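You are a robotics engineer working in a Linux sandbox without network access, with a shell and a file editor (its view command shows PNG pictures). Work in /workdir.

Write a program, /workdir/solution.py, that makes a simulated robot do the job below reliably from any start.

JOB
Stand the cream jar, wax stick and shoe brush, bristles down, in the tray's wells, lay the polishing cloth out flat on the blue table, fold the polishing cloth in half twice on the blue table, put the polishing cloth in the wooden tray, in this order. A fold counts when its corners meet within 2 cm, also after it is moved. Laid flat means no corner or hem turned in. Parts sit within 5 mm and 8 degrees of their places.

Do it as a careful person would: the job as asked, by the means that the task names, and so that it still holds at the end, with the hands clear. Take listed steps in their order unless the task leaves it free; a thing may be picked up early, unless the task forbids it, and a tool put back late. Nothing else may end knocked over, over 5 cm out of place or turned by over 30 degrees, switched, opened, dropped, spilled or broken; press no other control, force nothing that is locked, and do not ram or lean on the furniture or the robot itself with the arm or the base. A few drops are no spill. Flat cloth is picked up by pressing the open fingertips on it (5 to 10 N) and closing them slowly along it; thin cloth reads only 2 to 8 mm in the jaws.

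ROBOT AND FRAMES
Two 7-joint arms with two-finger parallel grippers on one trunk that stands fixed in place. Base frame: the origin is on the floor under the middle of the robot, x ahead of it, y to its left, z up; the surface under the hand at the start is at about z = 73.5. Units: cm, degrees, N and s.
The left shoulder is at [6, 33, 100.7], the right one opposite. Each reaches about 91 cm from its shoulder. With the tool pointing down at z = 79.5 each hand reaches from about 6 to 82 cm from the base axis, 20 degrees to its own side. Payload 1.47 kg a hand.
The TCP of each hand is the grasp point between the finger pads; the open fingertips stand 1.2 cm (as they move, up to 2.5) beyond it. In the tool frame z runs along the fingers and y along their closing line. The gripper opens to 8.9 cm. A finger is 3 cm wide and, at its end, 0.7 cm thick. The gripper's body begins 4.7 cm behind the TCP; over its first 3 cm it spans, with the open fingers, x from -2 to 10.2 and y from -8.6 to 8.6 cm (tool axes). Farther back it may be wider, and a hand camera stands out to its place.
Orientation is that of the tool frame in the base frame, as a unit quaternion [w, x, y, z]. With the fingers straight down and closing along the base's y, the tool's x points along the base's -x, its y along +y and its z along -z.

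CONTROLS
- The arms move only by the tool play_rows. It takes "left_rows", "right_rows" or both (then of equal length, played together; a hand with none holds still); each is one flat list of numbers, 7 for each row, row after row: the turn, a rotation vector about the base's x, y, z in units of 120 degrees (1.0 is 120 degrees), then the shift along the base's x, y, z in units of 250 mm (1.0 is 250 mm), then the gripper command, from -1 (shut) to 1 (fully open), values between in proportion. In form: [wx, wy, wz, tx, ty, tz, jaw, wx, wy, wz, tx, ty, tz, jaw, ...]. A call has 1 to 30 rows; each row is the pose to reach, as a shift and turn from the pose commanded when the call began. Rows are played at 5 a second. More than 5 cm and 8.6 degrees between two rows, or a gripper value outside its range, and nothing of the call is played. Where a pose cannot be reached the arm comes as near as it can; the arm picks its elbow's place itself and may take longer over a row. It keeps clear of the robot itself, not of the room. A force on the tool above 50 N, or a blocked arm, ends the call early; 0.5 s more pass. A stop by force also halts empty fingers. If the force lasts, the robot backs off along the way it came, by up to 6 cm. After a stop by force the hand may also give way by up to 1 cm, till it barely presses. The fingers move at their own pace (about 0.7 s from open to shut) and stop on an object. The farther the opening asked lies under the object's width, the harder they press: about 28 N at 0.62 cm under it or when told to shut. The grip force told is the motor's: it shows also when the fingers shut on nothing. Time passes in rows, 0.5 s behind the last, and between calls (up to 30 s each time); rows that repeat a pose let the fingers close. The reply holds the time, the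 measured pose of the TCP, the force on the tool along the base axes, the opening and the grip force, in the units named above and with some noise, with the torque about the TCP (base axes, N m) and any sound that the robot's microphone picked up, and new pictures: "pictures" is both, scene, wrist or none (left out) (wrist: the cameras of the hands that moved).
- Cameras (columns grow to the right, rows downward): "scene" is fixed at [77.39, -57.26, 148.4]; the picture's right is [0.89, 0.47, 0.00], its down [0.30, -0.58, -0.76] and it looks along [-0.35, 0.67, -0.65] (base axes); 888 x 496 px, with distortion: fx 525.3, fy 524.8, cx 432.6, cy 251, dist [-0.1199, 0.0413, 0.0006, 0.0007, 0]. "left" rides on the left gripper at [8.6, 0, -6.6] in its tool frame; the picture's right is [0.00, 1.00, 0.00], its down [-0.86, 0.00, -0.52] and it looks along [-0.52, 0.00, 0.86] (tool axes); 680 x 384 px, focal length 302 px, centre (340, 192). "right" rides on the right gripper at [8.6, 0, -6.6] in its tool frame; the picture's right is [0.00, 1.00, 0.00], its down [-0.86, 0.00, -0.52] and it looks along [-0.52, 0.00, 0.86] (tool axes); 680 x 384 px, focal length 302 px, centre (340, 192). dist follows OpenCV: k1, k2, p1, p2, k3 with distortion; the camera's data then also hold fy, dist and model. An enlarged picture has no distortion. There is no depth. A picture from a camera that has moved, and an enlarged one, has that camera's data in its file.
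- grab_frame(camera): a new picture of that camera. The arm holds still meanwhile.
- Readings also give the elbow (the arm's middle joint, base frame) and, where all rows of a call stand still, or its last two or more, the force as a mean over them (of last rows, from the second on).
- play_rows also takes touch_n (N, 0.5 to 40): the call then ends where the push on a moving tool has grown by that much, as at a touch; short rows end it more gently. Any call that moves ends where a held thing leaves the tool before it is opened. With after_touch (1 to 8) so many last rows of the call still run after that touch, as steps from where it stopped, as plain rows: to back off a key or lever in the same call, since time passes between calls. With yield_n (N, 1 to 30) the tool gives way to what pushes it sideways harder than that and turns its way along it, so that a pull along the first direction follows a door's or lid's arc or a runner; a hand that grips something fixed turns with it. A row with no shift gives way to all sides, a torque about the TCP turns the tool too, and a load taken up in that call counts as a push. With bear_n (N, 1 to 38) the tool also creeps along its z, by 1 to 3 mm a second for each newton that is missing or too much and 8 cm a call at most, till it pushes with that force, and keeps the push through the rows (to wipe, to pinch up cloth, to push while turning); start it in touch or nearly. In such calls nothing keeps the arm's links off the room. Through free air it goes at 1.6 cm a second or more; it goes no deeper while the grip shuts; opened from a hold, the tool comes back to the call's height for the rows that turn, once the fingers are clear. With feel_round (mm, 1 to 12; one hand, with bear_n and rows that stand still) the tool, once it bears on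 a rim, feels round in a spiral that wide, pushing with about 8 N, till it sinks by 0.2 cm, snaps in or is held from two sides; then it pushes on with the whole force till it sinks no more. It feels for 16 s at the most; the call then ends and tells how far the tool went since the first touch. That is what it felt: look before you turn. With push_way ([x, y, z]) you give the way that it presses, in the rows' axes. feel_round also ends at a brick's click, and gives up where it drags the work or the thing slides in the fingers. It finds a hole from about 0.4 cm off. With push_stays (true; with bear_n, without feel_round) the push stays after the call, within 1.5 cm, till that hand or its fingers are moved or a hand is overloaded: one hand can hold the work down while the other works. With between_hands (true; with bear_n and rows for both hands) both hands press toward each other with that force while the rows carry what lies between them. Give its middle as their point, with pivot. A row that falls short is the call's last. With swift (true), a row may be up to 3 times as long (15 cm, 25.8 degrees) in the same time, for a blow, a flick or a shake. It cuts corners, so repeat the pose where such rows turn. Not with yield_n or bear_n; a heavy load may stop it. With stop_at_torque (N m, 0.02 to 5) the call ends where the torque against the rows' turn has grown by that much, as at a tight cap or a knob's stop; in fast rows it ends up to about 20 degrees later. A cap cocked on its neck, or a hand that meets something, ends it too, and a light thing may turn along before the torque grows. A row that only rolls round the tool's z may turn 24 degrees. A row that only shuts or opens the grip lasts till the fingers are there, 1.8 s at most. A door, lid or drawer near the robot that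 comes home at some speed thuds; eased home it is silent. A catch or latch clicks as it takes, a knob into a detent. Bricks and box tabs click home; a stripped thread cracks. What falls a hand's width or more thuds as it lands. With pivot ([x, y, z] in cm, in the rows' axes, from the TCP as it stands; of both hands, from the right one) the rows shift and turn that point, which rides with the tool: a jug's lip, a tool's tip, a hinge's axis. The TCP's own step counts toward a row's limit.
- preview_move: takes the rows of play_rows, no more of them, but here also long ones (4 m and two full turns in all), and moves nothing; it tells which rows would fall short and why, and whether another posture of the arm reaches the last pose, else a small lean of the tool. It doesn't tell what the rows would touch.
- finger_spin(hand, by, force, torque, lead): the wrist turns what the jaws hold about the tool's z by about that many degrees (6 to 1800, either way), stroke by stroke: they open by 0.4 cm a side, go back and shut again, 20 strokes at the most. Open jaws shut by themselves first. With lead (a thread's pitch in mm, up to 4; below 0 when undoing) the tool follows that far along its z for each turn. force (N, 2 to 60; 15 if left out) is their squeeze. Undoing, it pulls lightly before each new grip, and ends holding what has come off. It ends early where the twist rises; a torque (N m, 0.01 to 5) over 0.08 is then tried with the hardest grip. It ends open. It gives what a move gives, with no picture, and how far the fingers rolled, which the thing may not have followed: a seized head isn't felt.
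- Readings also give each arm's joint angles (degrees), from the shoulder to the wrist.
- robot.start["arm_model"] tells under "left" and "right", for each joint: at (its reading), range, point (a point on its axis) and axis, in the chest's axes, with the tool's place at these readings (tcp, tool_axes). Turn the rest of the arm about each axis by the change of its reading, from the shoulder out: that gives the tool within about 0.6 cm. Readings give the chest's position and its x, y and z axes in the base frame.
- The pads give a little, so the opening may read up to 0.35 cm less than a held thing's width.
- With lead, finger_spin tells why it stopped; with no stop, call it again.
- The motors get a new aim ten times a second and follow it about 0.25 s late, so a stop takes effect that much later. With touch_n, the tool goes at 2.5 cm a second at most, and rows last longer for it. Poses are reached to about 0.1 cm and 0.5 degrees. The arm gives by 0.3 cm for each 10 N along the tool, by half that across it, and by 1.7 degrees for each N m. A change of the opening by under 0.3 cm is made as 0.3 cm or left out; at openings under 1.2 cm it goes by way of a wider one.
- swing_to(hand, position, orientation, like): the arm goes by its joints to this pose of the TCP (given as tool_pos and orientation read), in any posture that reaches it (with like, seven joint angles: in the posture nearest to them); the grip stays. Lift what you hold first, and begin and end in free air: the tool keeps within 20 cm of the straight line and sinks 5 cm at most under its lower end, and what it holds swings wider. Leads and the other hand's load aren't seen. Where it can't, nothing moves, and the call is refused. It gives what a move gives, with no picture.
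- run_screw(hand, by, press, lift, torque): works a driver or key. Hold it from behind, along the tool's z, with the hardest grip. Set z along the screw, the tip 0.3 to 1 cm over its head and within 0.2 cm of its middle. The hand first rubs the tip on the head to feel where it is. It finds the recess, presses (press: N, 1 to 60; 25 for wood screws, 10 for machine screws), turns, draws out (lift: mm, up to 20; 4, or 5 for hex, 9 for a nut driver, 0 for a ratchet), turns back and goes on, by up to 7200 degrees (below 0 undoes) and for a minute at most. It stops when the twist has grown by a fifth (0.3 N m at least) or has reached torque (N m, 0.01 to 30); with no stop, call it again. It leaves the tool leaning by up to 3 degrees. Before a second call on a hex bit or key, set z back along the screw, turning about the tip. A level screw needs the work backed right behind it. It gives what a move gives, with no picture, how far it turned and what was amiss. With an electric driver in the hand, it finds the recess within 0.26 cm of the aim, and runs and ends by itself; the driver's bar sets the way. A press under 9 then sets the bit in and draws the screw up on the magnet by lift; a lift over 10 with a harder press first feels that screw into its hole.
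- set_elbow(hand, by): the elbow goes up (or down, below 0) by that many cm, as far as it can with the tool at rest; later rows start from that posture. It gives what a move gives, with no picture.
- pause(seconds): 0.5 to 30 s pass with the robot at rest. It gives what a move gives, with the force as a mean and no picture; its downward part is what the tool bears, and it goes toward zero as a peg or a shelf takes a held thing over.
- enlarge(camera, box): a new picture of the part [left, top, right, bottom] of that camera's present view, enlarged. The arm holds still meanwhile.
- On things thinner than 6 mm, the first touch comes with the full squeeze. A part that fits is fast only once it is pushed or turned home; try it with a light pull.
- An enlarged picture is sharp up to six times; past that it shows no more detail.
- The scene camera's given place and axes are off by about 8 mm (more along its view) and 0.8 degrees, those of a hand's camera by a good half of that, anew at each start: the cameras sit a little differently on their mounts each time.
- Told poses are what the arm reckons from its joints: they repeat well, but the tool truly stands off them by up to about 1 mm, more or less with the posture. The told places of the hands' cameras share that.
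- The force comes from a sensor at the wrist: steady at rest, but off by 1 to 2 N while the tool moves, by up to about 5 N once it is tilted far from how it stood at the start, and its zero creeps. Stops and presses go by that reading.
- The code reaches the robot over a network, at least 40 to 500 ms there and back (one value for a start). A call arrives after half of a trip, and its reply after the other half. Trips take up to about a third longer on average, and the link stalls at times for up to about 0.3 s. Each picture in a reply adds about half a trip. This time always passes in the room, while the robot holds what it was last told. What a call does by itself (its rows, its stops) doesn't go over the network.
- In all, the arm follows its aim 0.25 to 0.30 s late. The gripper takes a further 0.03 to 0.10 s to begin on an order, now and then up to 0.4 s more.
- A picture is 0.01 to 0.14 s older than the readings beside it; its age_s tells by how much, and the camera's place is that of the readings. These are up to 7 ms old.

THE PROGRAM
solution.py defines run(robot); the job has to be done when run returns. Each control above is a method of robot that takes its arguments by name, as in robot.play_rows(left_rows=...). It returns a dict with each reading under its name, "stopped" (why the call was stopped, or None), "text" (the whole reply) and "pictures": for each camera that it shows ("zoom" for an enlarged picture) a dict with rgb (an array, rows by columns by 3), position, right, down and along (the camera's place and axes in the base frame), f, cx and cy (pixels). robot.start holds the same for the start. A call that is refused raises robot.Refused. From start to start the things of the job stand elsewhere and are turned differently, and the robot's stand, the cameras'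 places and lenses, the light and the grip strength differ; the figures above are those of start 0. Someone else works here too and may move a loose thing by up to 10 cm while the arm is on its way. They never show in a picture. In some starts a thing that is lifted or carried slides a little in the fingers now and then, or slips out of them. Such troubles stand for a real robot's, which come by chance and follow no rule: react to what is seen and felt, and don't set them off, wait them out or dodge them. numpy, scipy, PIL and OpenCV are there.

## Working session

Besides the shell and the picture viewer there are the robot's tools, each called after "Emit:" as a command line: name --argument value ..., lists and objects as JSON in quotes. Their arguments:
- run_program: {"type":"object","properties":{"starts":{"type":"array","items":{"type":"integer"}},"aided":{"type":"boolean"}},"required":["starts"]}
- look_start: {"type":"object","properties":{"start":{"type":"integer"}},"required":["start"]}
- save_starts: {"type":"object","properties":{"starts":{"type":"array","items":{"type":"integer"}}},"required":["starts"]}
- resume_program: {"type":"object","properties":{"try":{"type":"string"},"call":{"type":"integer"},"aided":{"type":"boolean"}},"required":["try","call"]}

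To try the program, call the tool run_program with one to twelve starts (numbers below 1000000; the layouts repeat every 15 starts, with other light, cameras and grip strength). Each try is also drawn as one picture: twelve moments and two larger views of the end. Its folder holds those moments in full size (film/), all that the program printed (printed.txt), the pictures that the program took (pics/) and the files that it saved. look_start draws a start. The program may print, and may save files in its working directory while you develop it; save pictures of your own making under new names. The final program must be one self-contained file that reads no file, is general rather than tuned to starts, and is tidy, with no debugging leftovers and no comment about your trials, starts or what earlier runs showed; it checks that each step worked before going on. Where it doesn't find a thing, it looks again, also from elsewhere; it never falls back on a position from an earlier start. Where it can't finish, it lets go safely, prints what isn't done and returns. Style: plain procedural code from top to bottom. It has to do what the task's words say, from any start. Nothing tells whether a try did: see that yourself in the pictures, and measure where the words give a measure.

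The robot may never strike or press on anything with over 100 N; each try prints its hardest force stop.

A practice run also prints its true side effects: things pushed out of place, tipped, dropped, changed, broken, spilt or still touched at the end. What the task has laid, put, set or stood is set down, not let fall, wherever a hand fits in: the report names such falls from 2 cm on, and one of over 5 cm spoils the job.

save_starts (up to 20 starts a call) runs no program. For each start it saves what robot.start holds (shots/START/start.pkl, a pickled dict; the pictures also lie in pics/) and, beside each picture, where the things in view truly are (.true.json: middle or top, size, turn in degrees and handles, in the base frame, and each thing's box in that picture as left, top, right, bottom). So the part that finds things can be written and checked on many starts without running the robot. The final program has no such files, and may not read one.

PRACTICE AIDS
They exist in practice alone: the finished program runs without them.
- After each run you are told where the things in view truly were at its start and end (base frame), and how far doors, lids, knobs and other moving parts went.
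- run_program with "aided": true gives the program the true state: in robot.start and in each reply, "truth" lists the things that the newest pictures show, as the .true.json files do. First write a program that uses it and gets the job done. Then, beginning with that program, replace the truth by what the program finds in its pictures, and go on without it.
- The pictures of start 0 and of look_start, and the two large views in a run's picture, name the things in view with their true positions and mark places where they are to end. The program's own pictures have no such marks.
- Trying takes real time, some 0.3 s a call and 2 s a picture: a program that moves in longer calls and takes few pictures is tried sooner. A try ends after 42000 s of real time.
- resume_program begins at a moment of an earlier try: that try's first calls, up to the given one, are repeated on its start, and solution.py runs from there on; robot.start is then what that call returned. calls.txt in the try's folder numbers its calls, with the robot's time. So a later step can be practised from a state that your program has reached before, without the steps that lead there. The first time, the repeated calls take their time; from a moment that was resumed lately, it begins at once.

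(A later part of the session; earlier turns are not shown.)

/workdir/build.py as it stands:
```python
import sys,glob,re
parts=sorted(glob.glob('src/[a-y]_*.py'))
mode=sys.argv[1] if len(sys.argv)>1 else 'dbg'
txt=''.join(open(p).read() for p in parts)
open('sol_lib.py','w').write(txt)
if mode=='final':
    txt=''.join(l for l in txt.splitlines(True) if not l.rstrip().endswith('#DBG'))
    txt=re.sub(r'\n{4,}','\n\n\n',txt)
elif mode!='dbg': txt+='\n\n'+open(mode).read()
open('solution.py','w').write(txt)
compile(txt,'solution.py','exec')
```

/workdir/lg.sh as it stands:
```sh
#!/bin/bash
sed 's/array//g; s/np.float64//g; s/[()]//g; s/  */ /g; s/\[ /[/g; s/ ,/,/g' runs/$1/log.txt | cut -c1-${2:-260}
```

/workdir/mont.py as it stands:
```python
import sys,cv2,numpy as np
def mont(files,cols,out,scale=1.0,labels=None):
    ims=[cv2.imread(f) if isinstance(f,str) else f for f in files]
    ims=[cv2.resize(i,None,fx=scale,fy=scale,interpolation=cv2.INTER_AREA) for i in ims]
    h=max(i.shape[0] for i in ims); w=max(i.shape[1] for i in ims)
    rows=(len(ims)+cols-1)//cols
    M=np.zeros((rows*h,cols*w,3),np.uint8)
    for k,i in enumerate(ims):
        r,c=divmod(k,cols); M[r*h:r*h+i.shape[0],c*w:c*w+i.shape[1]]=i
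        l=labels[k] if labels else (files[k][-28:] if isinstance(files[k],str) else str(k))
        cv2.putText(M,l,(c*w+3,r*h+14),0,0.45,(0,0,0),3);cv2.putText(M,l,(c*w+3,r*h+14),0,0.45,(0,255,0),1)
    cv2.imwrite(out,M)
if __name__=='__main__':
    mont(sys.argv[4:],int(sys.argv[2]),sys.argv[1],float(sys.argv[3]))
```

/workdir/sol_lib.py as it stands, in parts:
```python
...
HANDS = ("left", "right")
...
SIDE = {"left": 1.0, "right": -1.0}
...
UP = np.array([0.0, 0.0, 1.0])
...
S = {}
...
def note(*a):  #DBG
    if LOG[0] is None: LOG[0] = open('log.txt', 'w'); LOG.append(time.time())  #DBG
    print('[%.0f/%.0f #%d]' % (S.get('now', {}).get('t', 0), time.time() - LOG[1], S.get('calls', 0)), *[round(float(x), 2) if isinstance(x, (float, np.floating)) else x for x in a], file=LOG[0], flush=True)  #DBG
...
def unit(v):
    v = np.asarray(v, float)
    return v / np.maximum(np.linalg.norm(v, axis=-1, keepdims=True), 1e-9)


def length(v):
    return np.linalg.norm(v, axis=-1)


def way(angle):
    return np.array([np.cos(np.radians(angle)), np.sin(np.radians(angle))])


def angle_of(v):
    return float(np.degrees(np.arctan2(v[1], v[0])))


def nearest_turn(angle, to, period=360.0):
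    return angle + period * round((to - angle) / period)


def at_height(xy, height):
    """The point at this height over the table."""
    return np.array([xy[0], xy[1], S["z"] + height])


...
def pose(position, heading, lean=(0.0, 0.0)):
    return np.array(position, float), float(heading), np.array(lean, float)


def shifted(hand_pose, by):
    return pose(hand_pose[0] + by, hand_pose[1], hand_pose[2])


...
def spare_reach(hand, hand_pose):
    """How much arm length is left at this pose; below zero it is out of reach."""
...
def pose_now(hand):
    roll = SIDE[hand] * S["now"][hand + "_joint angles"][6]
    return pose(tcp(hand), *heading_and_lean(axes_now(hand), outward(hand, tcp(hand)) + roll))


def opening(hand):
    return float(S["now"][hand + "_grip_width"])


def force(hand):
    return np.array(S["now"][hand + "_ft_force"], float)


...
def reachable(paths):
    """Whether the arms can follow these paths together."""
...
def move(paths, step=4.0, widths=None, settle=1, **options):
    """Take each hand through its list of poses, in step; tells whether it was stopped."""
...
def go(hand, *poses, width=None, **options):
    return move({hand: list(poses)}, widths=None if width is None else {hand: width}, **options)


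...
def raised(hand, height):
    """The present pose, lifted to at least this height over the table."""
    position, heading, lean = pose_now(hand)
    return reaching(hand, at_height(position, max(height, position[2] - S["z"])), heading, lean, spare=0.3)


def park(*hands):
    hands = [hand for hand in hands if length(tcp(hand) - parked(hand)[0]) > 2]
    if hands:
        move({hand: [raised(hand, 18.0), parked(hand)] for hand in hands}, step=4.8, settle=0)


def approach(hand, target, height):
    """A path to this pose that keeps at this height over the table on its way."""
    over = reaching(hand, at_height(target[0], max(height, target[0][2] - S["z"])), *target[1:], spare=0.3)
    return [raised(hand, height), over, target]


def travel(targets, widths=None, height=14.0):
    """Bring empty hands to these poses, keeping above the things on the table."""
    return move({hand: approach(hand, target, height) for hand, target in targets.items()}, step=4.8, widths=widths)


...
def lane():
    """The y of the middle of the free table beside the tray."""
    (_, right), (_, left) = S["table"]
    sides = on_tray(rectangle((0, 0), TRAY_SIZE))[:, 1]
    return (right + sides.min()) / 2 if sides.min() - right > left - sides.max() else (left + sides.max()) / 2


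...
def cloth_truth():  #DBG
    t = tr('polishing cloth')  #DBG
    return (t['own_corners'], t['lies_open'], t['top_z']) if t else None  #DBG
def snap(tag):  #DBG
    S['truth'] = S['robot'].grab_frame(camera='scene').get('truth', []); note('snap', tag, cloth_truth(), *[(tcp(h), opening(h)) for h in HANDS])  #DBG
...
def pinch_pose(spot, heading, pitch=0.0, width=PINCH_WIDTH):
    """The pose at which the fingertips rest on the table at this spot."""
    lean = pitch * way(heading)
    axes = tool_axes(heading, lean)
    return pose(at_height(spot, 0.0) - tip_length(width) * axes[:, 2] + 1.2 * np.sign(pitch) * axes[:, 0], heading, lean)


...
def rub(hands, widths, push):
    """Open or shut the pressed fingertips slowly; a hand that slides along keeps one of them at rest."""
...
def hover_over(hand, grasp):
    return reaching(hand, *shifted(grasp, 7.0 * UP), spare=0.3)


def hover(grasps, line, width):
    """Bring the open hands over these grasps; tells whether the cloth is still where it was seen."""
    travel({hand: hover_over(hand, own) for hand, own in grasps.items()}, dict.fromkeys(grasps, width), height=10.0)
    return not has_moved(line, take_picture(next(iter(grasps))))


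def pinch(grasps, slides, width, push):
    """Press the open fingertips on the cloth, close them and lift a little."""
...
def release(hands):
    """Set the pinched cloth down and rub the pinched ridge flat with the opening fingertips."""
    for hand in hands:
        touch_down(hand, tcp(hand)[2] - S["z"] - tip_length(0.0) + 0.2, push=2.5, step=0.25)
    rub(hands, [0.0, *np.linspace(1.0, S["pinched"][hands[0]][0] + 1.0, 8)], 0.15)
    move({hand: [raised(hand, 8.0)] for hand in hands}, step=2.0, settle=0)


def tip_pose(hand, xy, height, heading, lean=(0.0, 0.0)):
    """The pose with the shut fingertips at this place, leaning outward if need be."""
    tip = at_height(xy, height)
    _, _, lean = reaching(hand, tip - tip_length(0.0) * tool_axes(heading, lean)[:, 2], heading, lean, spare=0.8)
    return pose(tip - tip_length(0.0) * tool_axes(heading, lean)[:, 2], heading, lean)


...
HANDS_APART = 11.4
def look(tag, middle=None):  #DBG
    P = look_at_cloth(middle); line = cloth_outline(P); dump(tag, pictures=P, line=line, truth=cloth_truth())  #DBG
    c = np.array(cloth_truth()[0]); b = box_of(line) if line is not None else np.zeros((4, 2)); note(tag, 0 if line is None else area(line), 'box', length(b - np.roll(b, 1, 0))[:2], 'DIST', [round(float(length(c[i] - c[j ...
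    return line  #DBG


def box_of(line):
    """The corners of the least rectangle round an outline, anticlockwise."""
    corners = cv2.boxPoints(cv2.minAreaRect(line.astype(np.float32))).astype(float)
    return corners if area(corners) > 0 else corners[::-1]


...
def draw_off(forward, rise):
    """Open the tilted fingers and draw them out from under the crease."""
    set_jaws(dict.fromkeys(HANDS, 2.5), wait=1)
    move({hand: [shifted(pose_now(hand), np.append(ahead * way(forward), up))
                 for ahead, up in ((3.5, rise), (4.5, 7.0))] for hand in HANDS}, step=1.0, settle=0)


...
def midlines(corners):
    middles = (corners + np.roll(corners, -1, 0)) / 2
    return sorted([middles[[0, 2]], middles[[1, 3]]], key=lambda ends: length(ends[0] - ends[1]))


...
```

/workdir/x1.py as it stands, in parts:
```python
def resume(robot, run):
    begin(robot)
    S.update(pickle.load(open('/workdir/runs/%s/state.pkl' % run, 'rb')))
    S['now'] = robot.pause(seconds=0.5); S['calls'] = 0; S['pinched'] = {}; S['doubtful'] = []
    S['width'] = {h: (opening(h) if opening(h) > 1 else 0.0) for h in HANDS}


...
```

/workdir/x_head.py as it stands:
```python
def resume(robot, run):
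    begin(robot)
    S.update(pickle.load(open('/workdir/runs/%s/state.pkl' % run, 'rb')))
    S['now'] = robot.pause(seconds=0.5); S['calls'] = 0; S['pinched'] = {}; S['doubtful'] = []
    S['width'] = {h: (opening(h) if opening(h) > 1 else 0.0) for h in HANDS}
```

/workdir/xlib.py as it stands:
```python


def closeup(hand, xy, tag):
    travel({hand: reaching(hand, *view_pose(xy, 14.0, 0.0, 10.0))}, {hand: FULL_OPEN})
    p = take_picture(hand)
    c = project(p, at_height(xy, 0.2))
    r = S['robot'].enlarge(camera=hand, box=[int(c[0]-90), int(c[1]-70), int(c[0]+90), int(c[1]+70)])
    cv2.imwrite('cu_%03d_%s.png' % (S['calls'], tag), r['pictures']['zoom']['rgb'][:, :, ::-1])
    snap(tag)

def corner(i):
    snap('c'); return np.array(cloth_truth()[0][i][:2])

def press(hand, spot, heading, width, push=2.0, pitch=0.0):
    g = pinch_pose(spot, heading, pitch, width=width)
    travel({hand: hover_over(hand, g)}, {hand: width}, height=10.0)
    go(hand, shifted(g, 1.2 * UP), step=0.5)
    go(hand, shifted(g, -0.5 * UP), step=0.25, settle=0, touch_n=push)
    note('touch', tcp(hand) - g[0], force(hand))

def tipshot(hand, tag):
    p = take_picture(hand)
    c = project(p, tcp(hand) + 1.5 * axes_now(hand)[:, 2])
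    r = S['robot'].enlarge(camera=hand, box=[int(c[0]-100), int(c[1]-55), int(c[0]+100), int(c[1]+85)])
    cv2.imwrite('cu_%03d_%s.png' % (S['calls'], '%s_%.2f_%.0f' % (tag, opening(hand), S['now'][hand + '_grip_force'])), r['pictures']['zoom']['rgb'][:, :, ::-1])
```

View /workdir/tmp/a.png

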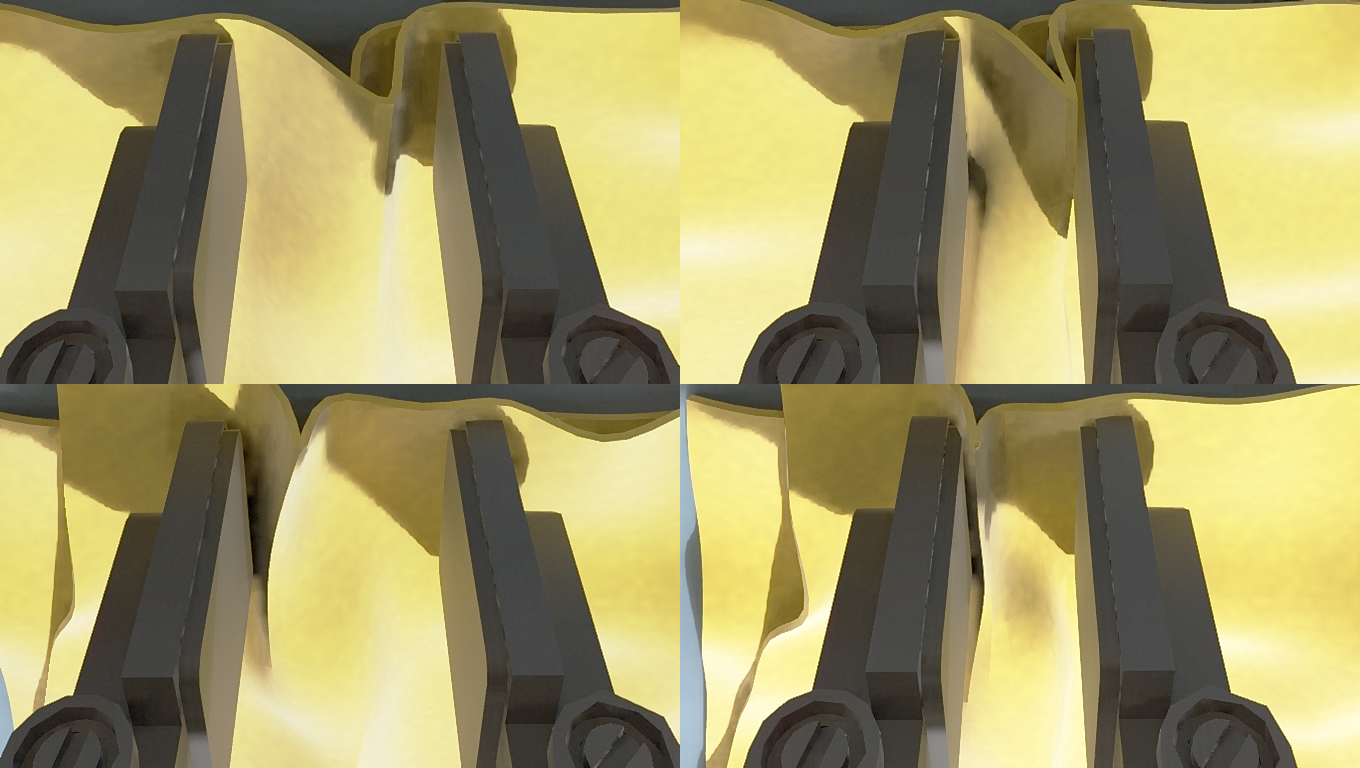

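```bash
cd /workdir && cat >> xlib.py <<'EOF'

def open_edge():
    S['truth'] = S['robot'].grab_frame(camera='scene').get('truth', [])
    c = np.array(cloth_truth()[0])[:, :2]
    c = c[np.argsort(c[:, 0])]
    return c[:2].mean(0), c[2:].mean(0), length(c[0] - c[1]), length(c[2] - c[3])

def restore(hand):
    a, b, ea, eb = open_edge()
    u = unit(b - a); n = np.array([-u[1], u[0]])
    miss = 29.3 - length(b - a)
    if miss < 0.5: return a, b, ea, eb
    for end, s in ((a, -1), (b, 1)):
        spot = end - s * 2.0 * u + 2.0 * n
        g = pinch_pose(spot, -90.0, 0.0, width=1.5)
        go(hand, raised(hand, 5.0), shifted(g, 2.0 * UP), shifted(g, 0.6 * UP), width=1.5, step=3.0, settle=0)
        go(hand, shifted(g, 0.1 * UP), shifted(g, 0.1 * UP + s * np.append(u, 0) * (miss / 2 + 0.3)), shifted(g, 2 * UP + s * np.append(u, 0) * (miss / 2 + 0.3)), step=0.5, settle=0)
    return open_edge()
EOF
cat x_head.py xlib.py - > x1.py <<'EOF'

def run(robot):
    resume(robot, '020_start5')
    hand = 'right'; park('left')
    travel({hand: pose(at_height((53, -16), 8), -90.0)})
    for phase in (0.0, 0.7, 0.35, -0.35):
        for w in (3.2, 4.0, 4.7):
            a, b, ea, eb = restore(hand)
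            u = unit(b - a); n = np.array([-u[1], u[0]])
            spot = (a + b) / 2 + phase * u + 1.8 * n
            g = pinch_pose(spot, angle_of(-n), width=w)
            go(hand, raised(hand, 5.0), shifted(g, 2.0 * UP), shifted(g, 0.8 * UP), width=w, step=3.0, settle=0)
            go(hand, shifted(g, -0.5 * UP), step=0.25, settle=0, touch_n=3.0)
            S['pinched'][hand] = (w, 0.0)
            rub([hand], np.linspace(w, 0.0, int(w / 0.45)), 0.42)
            r = [(opening(hand), S['now'][hand + '_grip_force'], force(hand)[2])]
            go(hand, shifted(pose_now(hand), 1.5 * UP), step=0.75, settle=3)
            r.append((opening(hand), S['now'][hand + '_grip_force']))
            note('RES', w, phase, 'len', length(b - a), ea, eb, r)
            release([hand])
EOF
python3 build.py x1.py
```

```text
(no output)
```

Emit:
resume_program --try "020_start5" --call 203 --aided true

```text
start 5: the program ran to its end; ended at 750 s after 154 calls; force stops 0; side effects: none; picture: runs/030_start5/film.png
truly, at the start (base frame, cm): shoe brush middle [73.2, 22.4, 75.2], turned 158.0 degrees; cream jar middle [67.4, 2.7, 75.5], turned -8.0 degrees; wax stick middle [73.4, 12.5, 76.4], turned -149.0 degrees; polishing cloth middle [78.1, -8.3, 75.5], its own corners [[72.6, 1.1, 73.6], [76.4, -8.7, 73.6], [87.0, -17.2, 69.8], [72.0, -7.4, 73.6]], 24% lying open; blue table top [59.0, 0.5, 73.5], turned 0.0 degrees; wooden tray top [48.5, 20.0, 74.1], turned -90.0 degrees; ninth strap end middle [58.6, -38.8, 82.3], turned to 125.0 degrees (shut 0.0, open 125.0); small punch middle [39.8, 40.0, 76.5], turned -90.0 degrees; small punch middle [44.2, 40.0, 76.5], turned -90.0 degrees; small punch middle [35.4, 40.0, 76.5], turned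 -90.0 degrees; first strap end middle [62.2, -38.3, 82.2], turned to 125.0 degrees (shut 0.0, open 125.0); medium punch middle [48.6, 40.0, 76.5], turned -90.0 degrees; wooden tray middle [52.0, 20.0, 74.8], turned -90.0 degrees; medium punch middle [37.6, 44.0, 76.5], turned -90.0 degrees; large punch middle [42.0, 44.0, 76.5], turned -90.0 degrees; medium punch middle [46.4, 44.0, 76.5], turned -90.0 degrees
truly, at the end (base frame, cm): shoe brush middle [61.8, 24.6, 75.8], turned 90.0 degrees; cream jar middle [61.8, 16.9, 76.1], turned -98.0 degrees; wax stick middle [61.8, 12.2, 77.0], turned 121.0 degrees; polishing cloth middle [56.2, -17.3, 73.9], its own corners [[71.9, -20.1, 73.6], [43.8, -26.6, 73.6], [44.5, -28.2, 73.7], [70.2, -23.3, 73.6]], 51% lying open; blue table top [59.0, 0.5, 73.5], turned 0.0 degrees; wooden tray top [48.5, 20.0, 74.1], turned -90.0 degrees; moulded upper middle [61.2, -42.1, 78.1], turned 0.0 degrees; toe rest middle [60.3, -42.0, 75.3], turned 0.0 degrees; fifth strap end middle [67.5, -43.8, 82.2], turned to 125.0 degrees (shut 0.0, open 125.0); sixth strap end middle [65.4, -45.2, 82.2], turned to 125.0 degrees (shut 0.0, open 125.0); small punch middle [35.4, 40.0, 76.5], turned -90.0 degrees; small punch middle [39.8, 40.0, 76.5], turned -90.0 degrees; medium punch middle [37.6, 44.0, 76.5], turned -90.0 degrees; medium punch middle [33.2, 44.0, 76.5], turned -90.0 degrees; small punch middle [44.2, 40.0, 76.5], turned -90.0 degrees; large punch middle [42.0, 44.0, 76.5], turned -90.0 degrees
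truly, parts that move: ninth strap end turns from 0 (shut) to 125 (open) degrees: 125 at the start, 125 to 125 on the way, 125 at the end; first strap end turns from 0 (shut) to 125 (open) degrees: 125 at the start, 125 to 125 on the way, 125 at the end; second strap end turns from 0 (shut) to 125 (open) degrees: 125 at the start, 125 to 125 on the way, 125 at the end; eighth strap end turns from 0 (shut) to 125 (open) degrees: 125 at the start, 125 to 125 on the way, 125 at the end; third strap end turns from 0 (shut) to 125 (open) degrees: 125 at the start, 125 to 125 on the way, 125 at the end; seventh strap end turns from 0 (shut) to 125 (open) degrees: 125 at the start, 125 to 125 on the way, 125 at the end; fourth strap end turns from 0 (shut) to 125 (open) degrees: 125 at the start, 125 to 125 on the way, 125 at the end; sixth strap end turns from 0 (shut) to 125 (open) degrees: 125 at the start, 125 to 125 on the way, 125 at the end
```

```bash
cd /workdir; ./lg.sh 030_start5 200 | grep -E "RES|!!" | head -40
```

```text
[422/0 #6] RES 3.2 0.0 len 29.5 0.7 1.3 [0.24, 28.2, 7.5, 0.24, 27.3]
[449/51 #17] RES 4.0 0.0 len 28.37 1.63 2.48 [0.24, 27.7, 7.4, 0.24, 27.7]
[477/101 #28] RES 4.7 0.0 len 28.31 1.77 2.33 [1.12, 28.3, 8.5, 1.12, 27.8]
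[508/166 #39] RES 3.2 0.7 len 28.63 1.44 2.34 [0.64, 9.0, 7.9, 0.24, 27.9]
[535/213 #50] RES 4.0 0.7 len 27.74 2.41 3.47 [1.04, 26.2, 6.2, 1.04, 25.7]
[564/261 #61] RES 4.7 0.7 len 27.86 2.27 3.33 [1.08, 28.4, 6.2, 1.08, 28.3]
[590/302 #72] RES 3.2 0.35 len 28.01 2.2 3.14 [0.2, 27.9, 7.5, 0.2, 28.6]
[626/371 #83] RES 4.0 0.35 len 28.18 1.88 3.42 [0.48, 2.8, 6.7, 0.24, 27.4]
[654/426 #94] RES 4.7 0.35 len 28.28 2.0 3.0 [1.16, 23.2, 8.2, 1.16, 23.5]
[680/476 #105] RES 3.2 -0.35 len 28.43 2.0 2.86 [0.24, 27.9, 7.4, 0.24, 27.7]
[712/535 #116] RES 4.0 -0.35 len 28.16 1.94 3.85 [0.24, 28.2, 6.5, 0.24, 27.7]
[744/605 #127] RES 4.7 -0.35 len 28.17 1.89 4.07 [0.43, 5.8, 6.3, 0.41, 4.5]
```

```bash
cd /workdir && cat >> xlib.py <<'EOF'

def dists():
    snap('d'); c = np.array(cloth_truth()[0]); return [round(float(length(c[i] - c[j])), 1) for i, j in ((0, 1), (1, 2), (2, 3), (3, 0), (0, 2), (1, 3))]

def end_fold(line, bite=3.0, width=4.5, roll=4.0, push=0.35, over=0.0, tilt=32.0, peak=10.5):
    ends = midlines(box_of(line))[1]
    near, far = ends[np.argsort(ends[:, 0])]
    u, span = unit(near - far), length(near - far)
    forward = angle_of(u)
    grasps, paths = {}, {}
    for hand in HANDS:
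        aside = -SIDE[hand] * HANDS_APART / 2 * way(forward + 90)
        heading = nearest_turn(forward - SIDE[hand] * 90, 0.0)
        position, _, _ = pinch_pose(far + aside + (bite - width / 2) * u, heading, width=width)
        grasps[hand] = pose(position, heading, -roll * u)
        paths[hand] = [tip_pose(hand, far + aside + s * u, h, heading, -t * u) for s, h, t in
                       ((bite + 2.5, 3.5, roll), (span / 2, peak, 0.5 * tilt), (span - bite - 2.5 + over, 3.8, tilt), (span - bite + over, 1.6, tilt))]
    note('reach', reachable({hand: [*approach(hand, hover_over(hand, own), 10.0), own, *paths[hand]] for hand, own in grasps.items()}), [spare_reach(h, g) for h, g in grasps.items()])
    hover(grasps, line, width)
    pinch(grasps, {hand: u @ way(own[1] + 90) for hand, own in grasps.items()}, width, push)
    tipshot('right', 'scooped')
    move({hand: own[:2] for hand, own in paths.items()}, step=1.5)
    note('peak', dists())
    move({hand: own[2:] for hand, own in paths.items()}, step=1.5)
    note('down', dists(), *[(opening(h), S['now'][h + '_grip_force']) for h in HANDS])
    tipshot('right', 'down')
    draw_off(forward, 1.0)
    note('off', dists())
EOF
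cat x_head.py xlib.py - > x1.py <<'EOF'

def run(robot):
    resume(robot, '020_start5')
    line = look('fold1')
    end_fold(line)
    look('fold2', (45, lane()))
EOF
python3 build.py x1.py
```

```text
(no output)
```

Emit:
resume_program --try "020_start5" --call 203 --aided true

```text
start 5: the program ran to its end; ended at 448 s after 27 calls; force stops 0; side effects: none; picture: runs/031_start5/film.png
truly, at the start (base frame, cm): shoe brush middle [73.2, 22.4, 75.2], turned 158.0 degrees; cream jar middle [67.4, 2.7, 75.5], turned -8.0 degrees; wax stick middle [73.4, 12.5, 76.4], turned -149.0 degrees; polishing cloth middle [78.1, -8.3, 75.5], its own corners [[72.6, 1.1, 73.6], [76.4, -8.7, 73.6], [87.0, -17.2, 69.8], [72.0, -7.4, 73.6]], 24% lying open; blue table top [59.0, 0.5, 73.5], turned 0.0 degrees; wooden tray top [48.5, 20.0, 74.1], turned -90.0 degrees; ninth strap end middle [58.6, -38.8, 82.3], turned to 125.0 degrees (shut 0.0, open 125.0); small punch middle [39.8, 40.0, 76.5], turned -90.0 degrees; small punch middle [44.2, 40.0, 76.5], turned -90.0 degrees; small punch middle [35.4, 40.0, 76.5], turned -90.0 degrees; first strap end middle [62.2, -38.3, 82.2], turned to 125.0 degrees (shut 0.0, open 125.0); medium punch middle [48.6, 40.0, 76.5], turned -90.0 degrees; wooden tray middle [52.0, 20.0, 74.8], turned -90.0 degrees; medium punch middle [37.6, 44.0, 76.5], turned -90.0 degrees; large punch middle [42.0, 44.0, 76.5], turned -90.0 degrees; medium punch middle [46.4, 44.0, 76.5], turned -90.0 degrees
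truly, at the end (base frame, cm): shoe brush middle [61.8, 24.6, 75.8], turned 90.0 degrees; cream jar middle [61.8, 16.9, 76.1], turned -98.0 degrees; wax stick middle [61.8, 12.2, 77.0], turned 121.0 degrees; polishing cloth middle [46.4, -10.1, 74.2], its own corners [[53.6, -6.2, 74.0], [38.7, -18.0, 73.6], [38.2, -18.2, 73.8], [49.5, -6.8, 75.0]], 26% lying open; blue table top [59.0, 0.5, 73.5], turned 0.0 degrees; wooden tray top [48.5, 20.0, 74.1], turned -90.0 degrees; ninth strap end middle [58.6, -38.8, 82.3], turned to 125.0 degrees (shut 0.0, open 125.0); eighth strap end middle [58.6, -45.2, 82.3], turned to 125.0 degrees (shut 0.0, open 125.0); wooden tray middle [52.0, 20.0, 74.8], turned -90.0 degrees; moulded upper middle [61.2, -42.1, 78.1], turned 0.0 degrees; seventh strap end middle [62.9, -45.6, 82.2], turned to 125.0 degrees (shut 0.0, open 125.0); sixth strap end middle [65.4, -45.2, 82.2], turned to 125.0 degrees (shut 0.0, open 125.0); toe rest middle [60.3, -42.0, 75.3], turned 0.0 degrees; fifth strap end middle [67.5, -43.8, 82.2], turned to 125.0 degrees (shut 0.0, open 125.0)
truly, parts that move: ninth strap end turns from 0 (shut) to 125 (open) degrees: 125 at the start, 125 to 125 on the way, 125 at the end; first strap end turns from 0 (shut) to 125 (open) degrees: 125 at the start, 125 to 125 on the way, 125 at the end; second strap end turns from 0 (shut) to 125 (open) degrees: 125 at the start, 125 to 125 on the way, 125 at the end; eighth strap end turns from 0 (shut) to 125 (open) degrees: 125 at the start, 125 to 125 on the way, 125 at the end; third strap end turns from 0 (shut) to 125 (open) degrees: 125 at the start, 125 to 125 on the way, 125 at the end; seventh strap end turns from 0 (shut) to 125 (open) degrees: 125 at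 the start, 125 to 125 on the way, 125 at the end; fourth strap end turns from 0 (shut) to 125 (open) degrees: 125 at the start, 125 to 125 on the way, 125 at the end; sixth strap end turns from 0 (shut) to 125 (open) degrees: 125 at the start, 125 to 125 on the way, 125 at the end
```

```bash
cd /workdir && ./lg.sh 031_start5 230 | head -40; ls runs/031_start5 runs/031_start5/pics
```

```text
[408/0 #3] LOOK [[68.3, -17.1, 73.6], [38.8, -18.1, 73.6], [38.1, -18.1, 73.7], [67.6, -18.2, 74.0]], 0.51, 75.0
[408/0 #3] fold1 436.09 box [30.6 14.8] DIST [29.5, 0.7, 29.5, 1.4, 30.2, 28.8]
[408/1 #3] reach True [1.3087357647010336, 10.399545823704116]
[412/4 #5] bare 0.0
[420/15 #8] touched [-0., -0.03, 0.5 ], 0.9 [0.07, 0., 0.49], 1.5
[423/26 #9] closed 0.52, 5.9, 5.1 0.08, 0.0, 3.2
[424/31 #10] lifted 'left', 0.2, 27.9 'right', 0.08, 0.0
[428/42 #12] snap d [[61.5, -7.3, 73.6], [39.1, -18.3, 73.6], [38.5, -18.3, 73.7], [58.1, -7.3, 76.4]], 0.35, 84.8 [52.4, -5.38, 86.38], 0.2 [52.44, -16.84, 86.26], 0.08
[428/42 #12] peak [25.0, 0.6, 22.6, 4.4, 25.5, 22.1]
[433/53 #13] snap d [[54.6, -7.0, 73.8], [39.1, -18.4, 73.6], [38.5, -18.3, 73.7], [50.2, -7.0, 75.0]], 0.27, 76.8 [39.51, -5.35, 77.12], 0.2 [39.47, -16.74, 77.14], 0.08
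[433/53 #13] down [19.2, 0.6, 16.3, 4.6, 19.7, 16.0] 0.2, 27.6 0.08, 0.0
[438/66 #16] snap d [[53.6, -6.2, 74.0], [38.7, -18.0, 73.6], [38.2, -18.2, 73.8], [49.5, -6.8, 75.0]], 0.26, 76.9 [35., -5.44, 84.2 ], 2.48 [34.95, -16.8, 84.15], 2.48
[438/66 #16] off [19.0, 0.6, 16.1, 4.3, 19.5, 15.6]
[442/69 #17] unwind right [155.2, 73.5, -144.8, 157.7, 40.5, 61.7, -13.6] [44.9, -10.2, -27.2, 123.6, -21.7, 37.5, 30.9]
[448/72 #19] LOOK [[53.6, -6.2, 74.0], [38.7, -18.0, 73.6], [38.2, -18.2, 73.8], [49.5, -6.8, 75.0]], 0.26, 76.9
[448/73 #19] fold2 221.98 box [15.83 15.04] DIST [19.0, 0.6, 16.1, 4.3, 19.5, 15.6]
runs/031_start5:
calls.txt
cu_011_scooped_0.08_0.png
cu_014_down_0.08_0.png
d003_fold1.pkl
d019_fold2.pkl
film
film.png
log.txt
pics
printed.txt
solution.py

runs/031_start5/pics:
243_right.json
243_right.png
246_left.json
246_left.png
247_right.json
247_right.png
250_left.json
250_left.png
256_right.json
256_right.png
257_zoom.json
257_zoom.png
260_scene.json
260_scene.png
262_scene.json
262_scene.png
263_right.json
263_right.png
264_zoom.json
264_zoom.png
267_scene.json
267_scene.png
270_left.json
270_left.png
271_right.json
271_right.png
```

```bash
cd /workdir && python3 -c "
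import cv2,numpy as np
from mont import mont
d='runs/031_start5/pics/'
fs=['247_right','250_left','256_right','260_scene']
mont([cv2.resize(cv2.imread(d+f+'.png'),(680,384)) for f in fs],2,'tmp/a.png',1,fs)"; sed -n '245,256p' runs/031_start5/calls.txt | cut -c1-200
```

```text
(no output)
```

View /workdir/tmp/a.png

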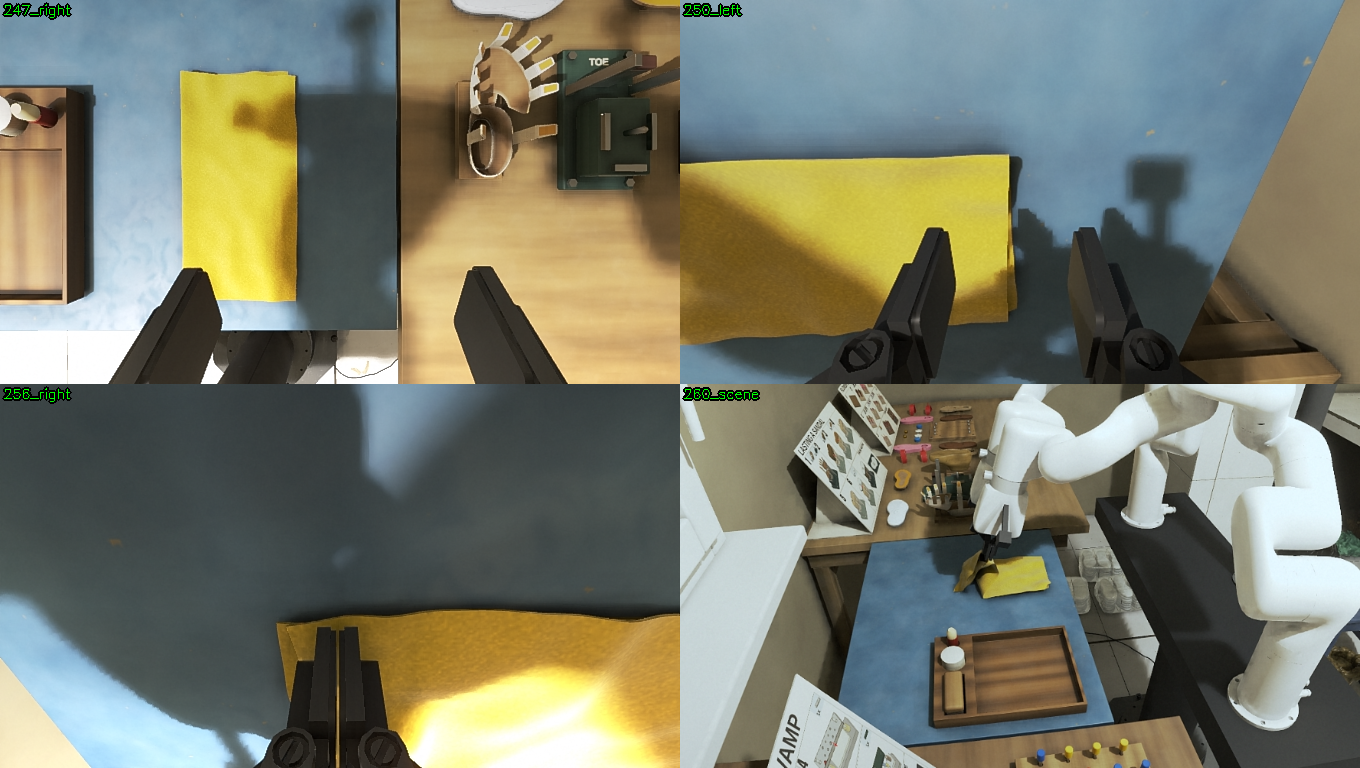

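```bash
cd /workdir && sed -i 's/grasps\[hand\] = pose(position, heading, -roll \* u)/grasps[hand] = pose(position, heading, roll * u)/; s/((bite + 2.5, 3.5, roll), /((bite + 2.5, 3.5, 0.0), /; s/roll=4.0, push=0.35, over/roll=4.5, push=0.4, over/' xlib.py && cat x_head.py xlib.py - > x1.py <<'EOF'

def run(robot):
    resume(robot, '020_start5')
    line = look('fold1')
    end_fold(line)
    look('fold2', (45, lane()))
EOF
python3 build.py x1.py
cat > pm.py <<'EOF'
import cv2,sys,glob,numpy as np
from mont import mont
d='runs/%s/pics/'%sys.argv[1]
fs=sorted(glob.glob(d+'*.png'))
sel=[int(a) for a in sys.argv[3:]]
fs=[fs[i] for i in sel]
mont([cv2.resize(cv2.imread(f),(680,384),interpolation=cv2.INTER_AREA) for f in fs],int(sys.argv[2]),'tmp/a.png',1,[f.split('/')[-1][:-4] for f in fs])
EOF
```

```text
(no output)
```

Emit:
resume_program --try "020_start5" --call 203 --aided true

```text
start 5: the program ran to its end; ended at 454 s after 33 calls; force stops 0; side effects: none; picture: runs/032_start5/film.png
truly, at the start (base frame, cm): shoe brush middle [73.2, 22.4, 75.2], turned 158.0 degrees; cream jar middle [67.4, 2.7, 75.5], turned -8.0 degrees; wax stick middle [73.4, 12.5, 76.4], turned -149.0 degrees; polishing cloth middle [78.1, -8.3, 75.5], its own corners [[72.6, 1.1, 73.6], [76.4, -8.7, 73.6], [87.0, -17.2, 69.8], [72.0, -7.4, 73.6]], 24% lying open; blue table top [59.0, 0.5, 73.5], turned 0.0 degrees; wooden tray top [48.5, 20.0, 74.1], turned -90.0 degrees; ninth strap end middle [58.6, -38.8, 82.3], turned to 125.0 degrees (shut 0.0, open 125.0); small punch middle [39.8, 40.0, 76.5], turned -90.0 degrees; small punch middle [44.2, 40.0, 76.5], turned -90.0 degrees; small punch middle [35.4, 40.0, 76.5], turned -90.0 degrees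; first strap end middle [62.2, -38.3, 82.2], turned to 125.0 degrees (shut 0.0, open 125.0); medium punch middle [48.6, 40.0, 76.5], turned -90.0 degrees; wooden tray middle [52.0, 20.0, 74.8], turned -90.0 degrees; medium punch middle [37.6, 44.0, 76.5], turned -90.0 degrees; large punch middle [42.0, 44.0, 76.5], turned -90.0 degrees; medium punch middle [46.4, 44.0, 76.5], turned -90.0 degrees
truly, at the end (base frame, cm): shoe brush middle [61.8, 24.6, 75.8], turned 90.0 degrees; cream jar middle [61.8, 16.9, 76.1], turned -98.0 degrees; wax stick middle [61.8, 12.2, 77.0], turned 121.0 degrees; polishing cloth middle [48.3, -12.1, 74.1], its own corners [[62.8, -20.7, 73.6], [38.4, -17.8, 73.6], [37.9, -18.0, 73.8], [40.2, -17.2, 74.9]], 36% lying open; blue table top [59.0, 0.5, 73.5], turned 0.0 degrees; wooden tray top [48.5, 20.0, 74.1], turned -90.0 degrees; ninth strap end middle [58.6, -38.8, 82.3], turned to 125.0 degrees (shut 0.0, open 125.0); eighth strap end middle [58.6, -45.2, 82.3], turned to 125.0 degrees (shut 0.0, open 125.0); wooden tray middle [52.0, 20.0, 74.8], turned -90.0 degrees; moulded upper middle [61.2, -42.1, 78.1], turned 0.0 degrees; seventh strap end middle [62.9, -45.6, 82.2], turned to 125.0 degrees (shut 0.0, open 125.0); sixth strap end middle [65.4, -45.2, 82.2], turned to 125.0 degrees (shut 0.0, open 125.0); toe rest middle [60.3, -42.0, 75.3], turned 0.0 degrees; fifth strap end middle [67.5, -43.8, 82.2], turned to 125.0 degrees (shut 0.0, open 125.0)
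truly, parts that move: ninth strap end turns from 0 (shut) to 125 (open) degrees: 125 at the start, 125 to 125 on the way, 125 at the end; first strap end turns from 0 (shut) to 125 (open) degrees: 125 at the start, 125 to 125 on the way, 125 at the end; second strap end turns from 0 (shut) to 125 (open) degrees: 125 at the start, 125 to 125 on the way, 125 at the end; eighth strap end turns from 0 (shut) to 125 (open) degrees: 125 at the start, 125 to 125 on the way, 125 at the end; third strap end turns from 0 (shut) to 125 (open) degrees: 125 at the start, 125 to 125 on the way, 125 at the end; seventh strap end turns from 0 (shut) to 125 (open) degrees: 125 at the start, 125 to 125 on the way, 125 at the end; fourth strap end turns from 0 (shut) to 125 (open) degrees: 125 at the start, 125 to 125 on the way, 125 at the end; sixth strap end turns from 0 (shut) to 125 (open) degrees: 125 at the start, 125 to 125 on the way, 125 at the end
```

```bash
cd /workdir && ./lg.sh 032_start5 230 | grep -v snap | head -40; python3 pm.py 032_start5 2 5 6 9 -1
```

```text
[408/0 #3] LOOK [[68.3, -17.1, 73.6], [38.8, -18.1, 73.6], [38.1, -18.1, 73.7], [67.6, -18.2, 74.0]], 0.51, 75.0
[408/0 #3] fold1 436.11 box [30.6 14.8] DIST [29.5, 0.7, 29.5, 1.4, 30.2, 28.8]
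[408/1 #3] preview left hand would fall short: row 4 row 4: the arm is stretched; short by 4.7 cm and 4.0 degrees; another posture of the arm reaches the last pose
[408/1 #3] reach False [-1.8008125414463194, 6.857986485552502]
[413/4 #5] bare 0.0
[415/5 #6] !! left hand out of reach, approached as far as the arm can: row 5 row 5: the arm is stretched; short by 0.5 cm and 0.0 degrees
[416/6 #7] !! left hand out of reach, approached as far as the arm can: row 1 row 1: the arm is stretched; short by 0.8 cm and 1.0 degrees
[416/6 #8] !! left hand out of reach, approached as far as the arm can: row 1 row 1: the arm is stretched; short by 0.5 cm and 1.0 degrees
[417/7 #9] !! left hand out of reach, approached as far as the arm can: row 1 row 1: the arm is stretched; short by 0.5 cm and 1.0 degrees
[419/8 #10] !! left hand out of reach, approached as far as the arm can: row 5 row 5: joint 3 at its end 1 is at the shoulder; short by 0.3 cm and 0.0 degrees
[420/8 #11] !! left hand out of reach, approached as far as the arm can: row 1 row 1: the arm is stretched; short by 0.3 cm and 0.0 degrees
[421/9 #12] !! left hand out of reach, approached as far as the arm can: row 1 row 1: the arm is stretched; short by 0.5 cm and 1.0 degrees
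[422/9 #13] !! left hand out of reach, approached as far as the arm can: row 1 row 1: the arm is stretched; short by 0.6 cm and 1.0 degrees
[426/15 #14] touched [-0.45, 0.41, 3.34], 0.2 [0.09, 0.02, 0.29], 1.2
[429/26 #15] closed 0.0, 22.8, 0.2 0.24, 5.7, 5.7
[431/32 #16] lifted 'left', 0.0, 23.2 'right', 0.24, 5.0
[434/43 #18] peak [28.6, 0.7, 17.9, 18.0, 29.3, 17.4]
[439/57 #19] down [24.3, 0.6, 3.0, 22.7, 24.9, 2.6] 0.0, 22.3 0.24, 5.7
[445/71 #22] !! stopped in row 11 left hand: the arm was blocked arm near the robot's body; the commanded pose is now the measured one
[445/72 #22] off [24.6, 0.6, 2.7, 22.9, 25.0, 2.3]
[448/74 #23] unwind right [154.6, 73.9, -144.9, 157.9, 41.1, 62.1, -14.7] [44.9, -10.2, -27.2, 123.6, -21.7, 37.5, 30.9]
[454/79 #25] LOOK [[62.8, -20.7, 73.6], [38.4, -17.8, 73.6], [37.9, -18.0, 73.8], [40.2, -17.2, 74.9]], 0.36, 76.7
[454/79 #25] fold2 315.69 box [15.97 27.48] DIST [24.6, 0.6, 2.7, 22.9, 25.0, 2.3]
```

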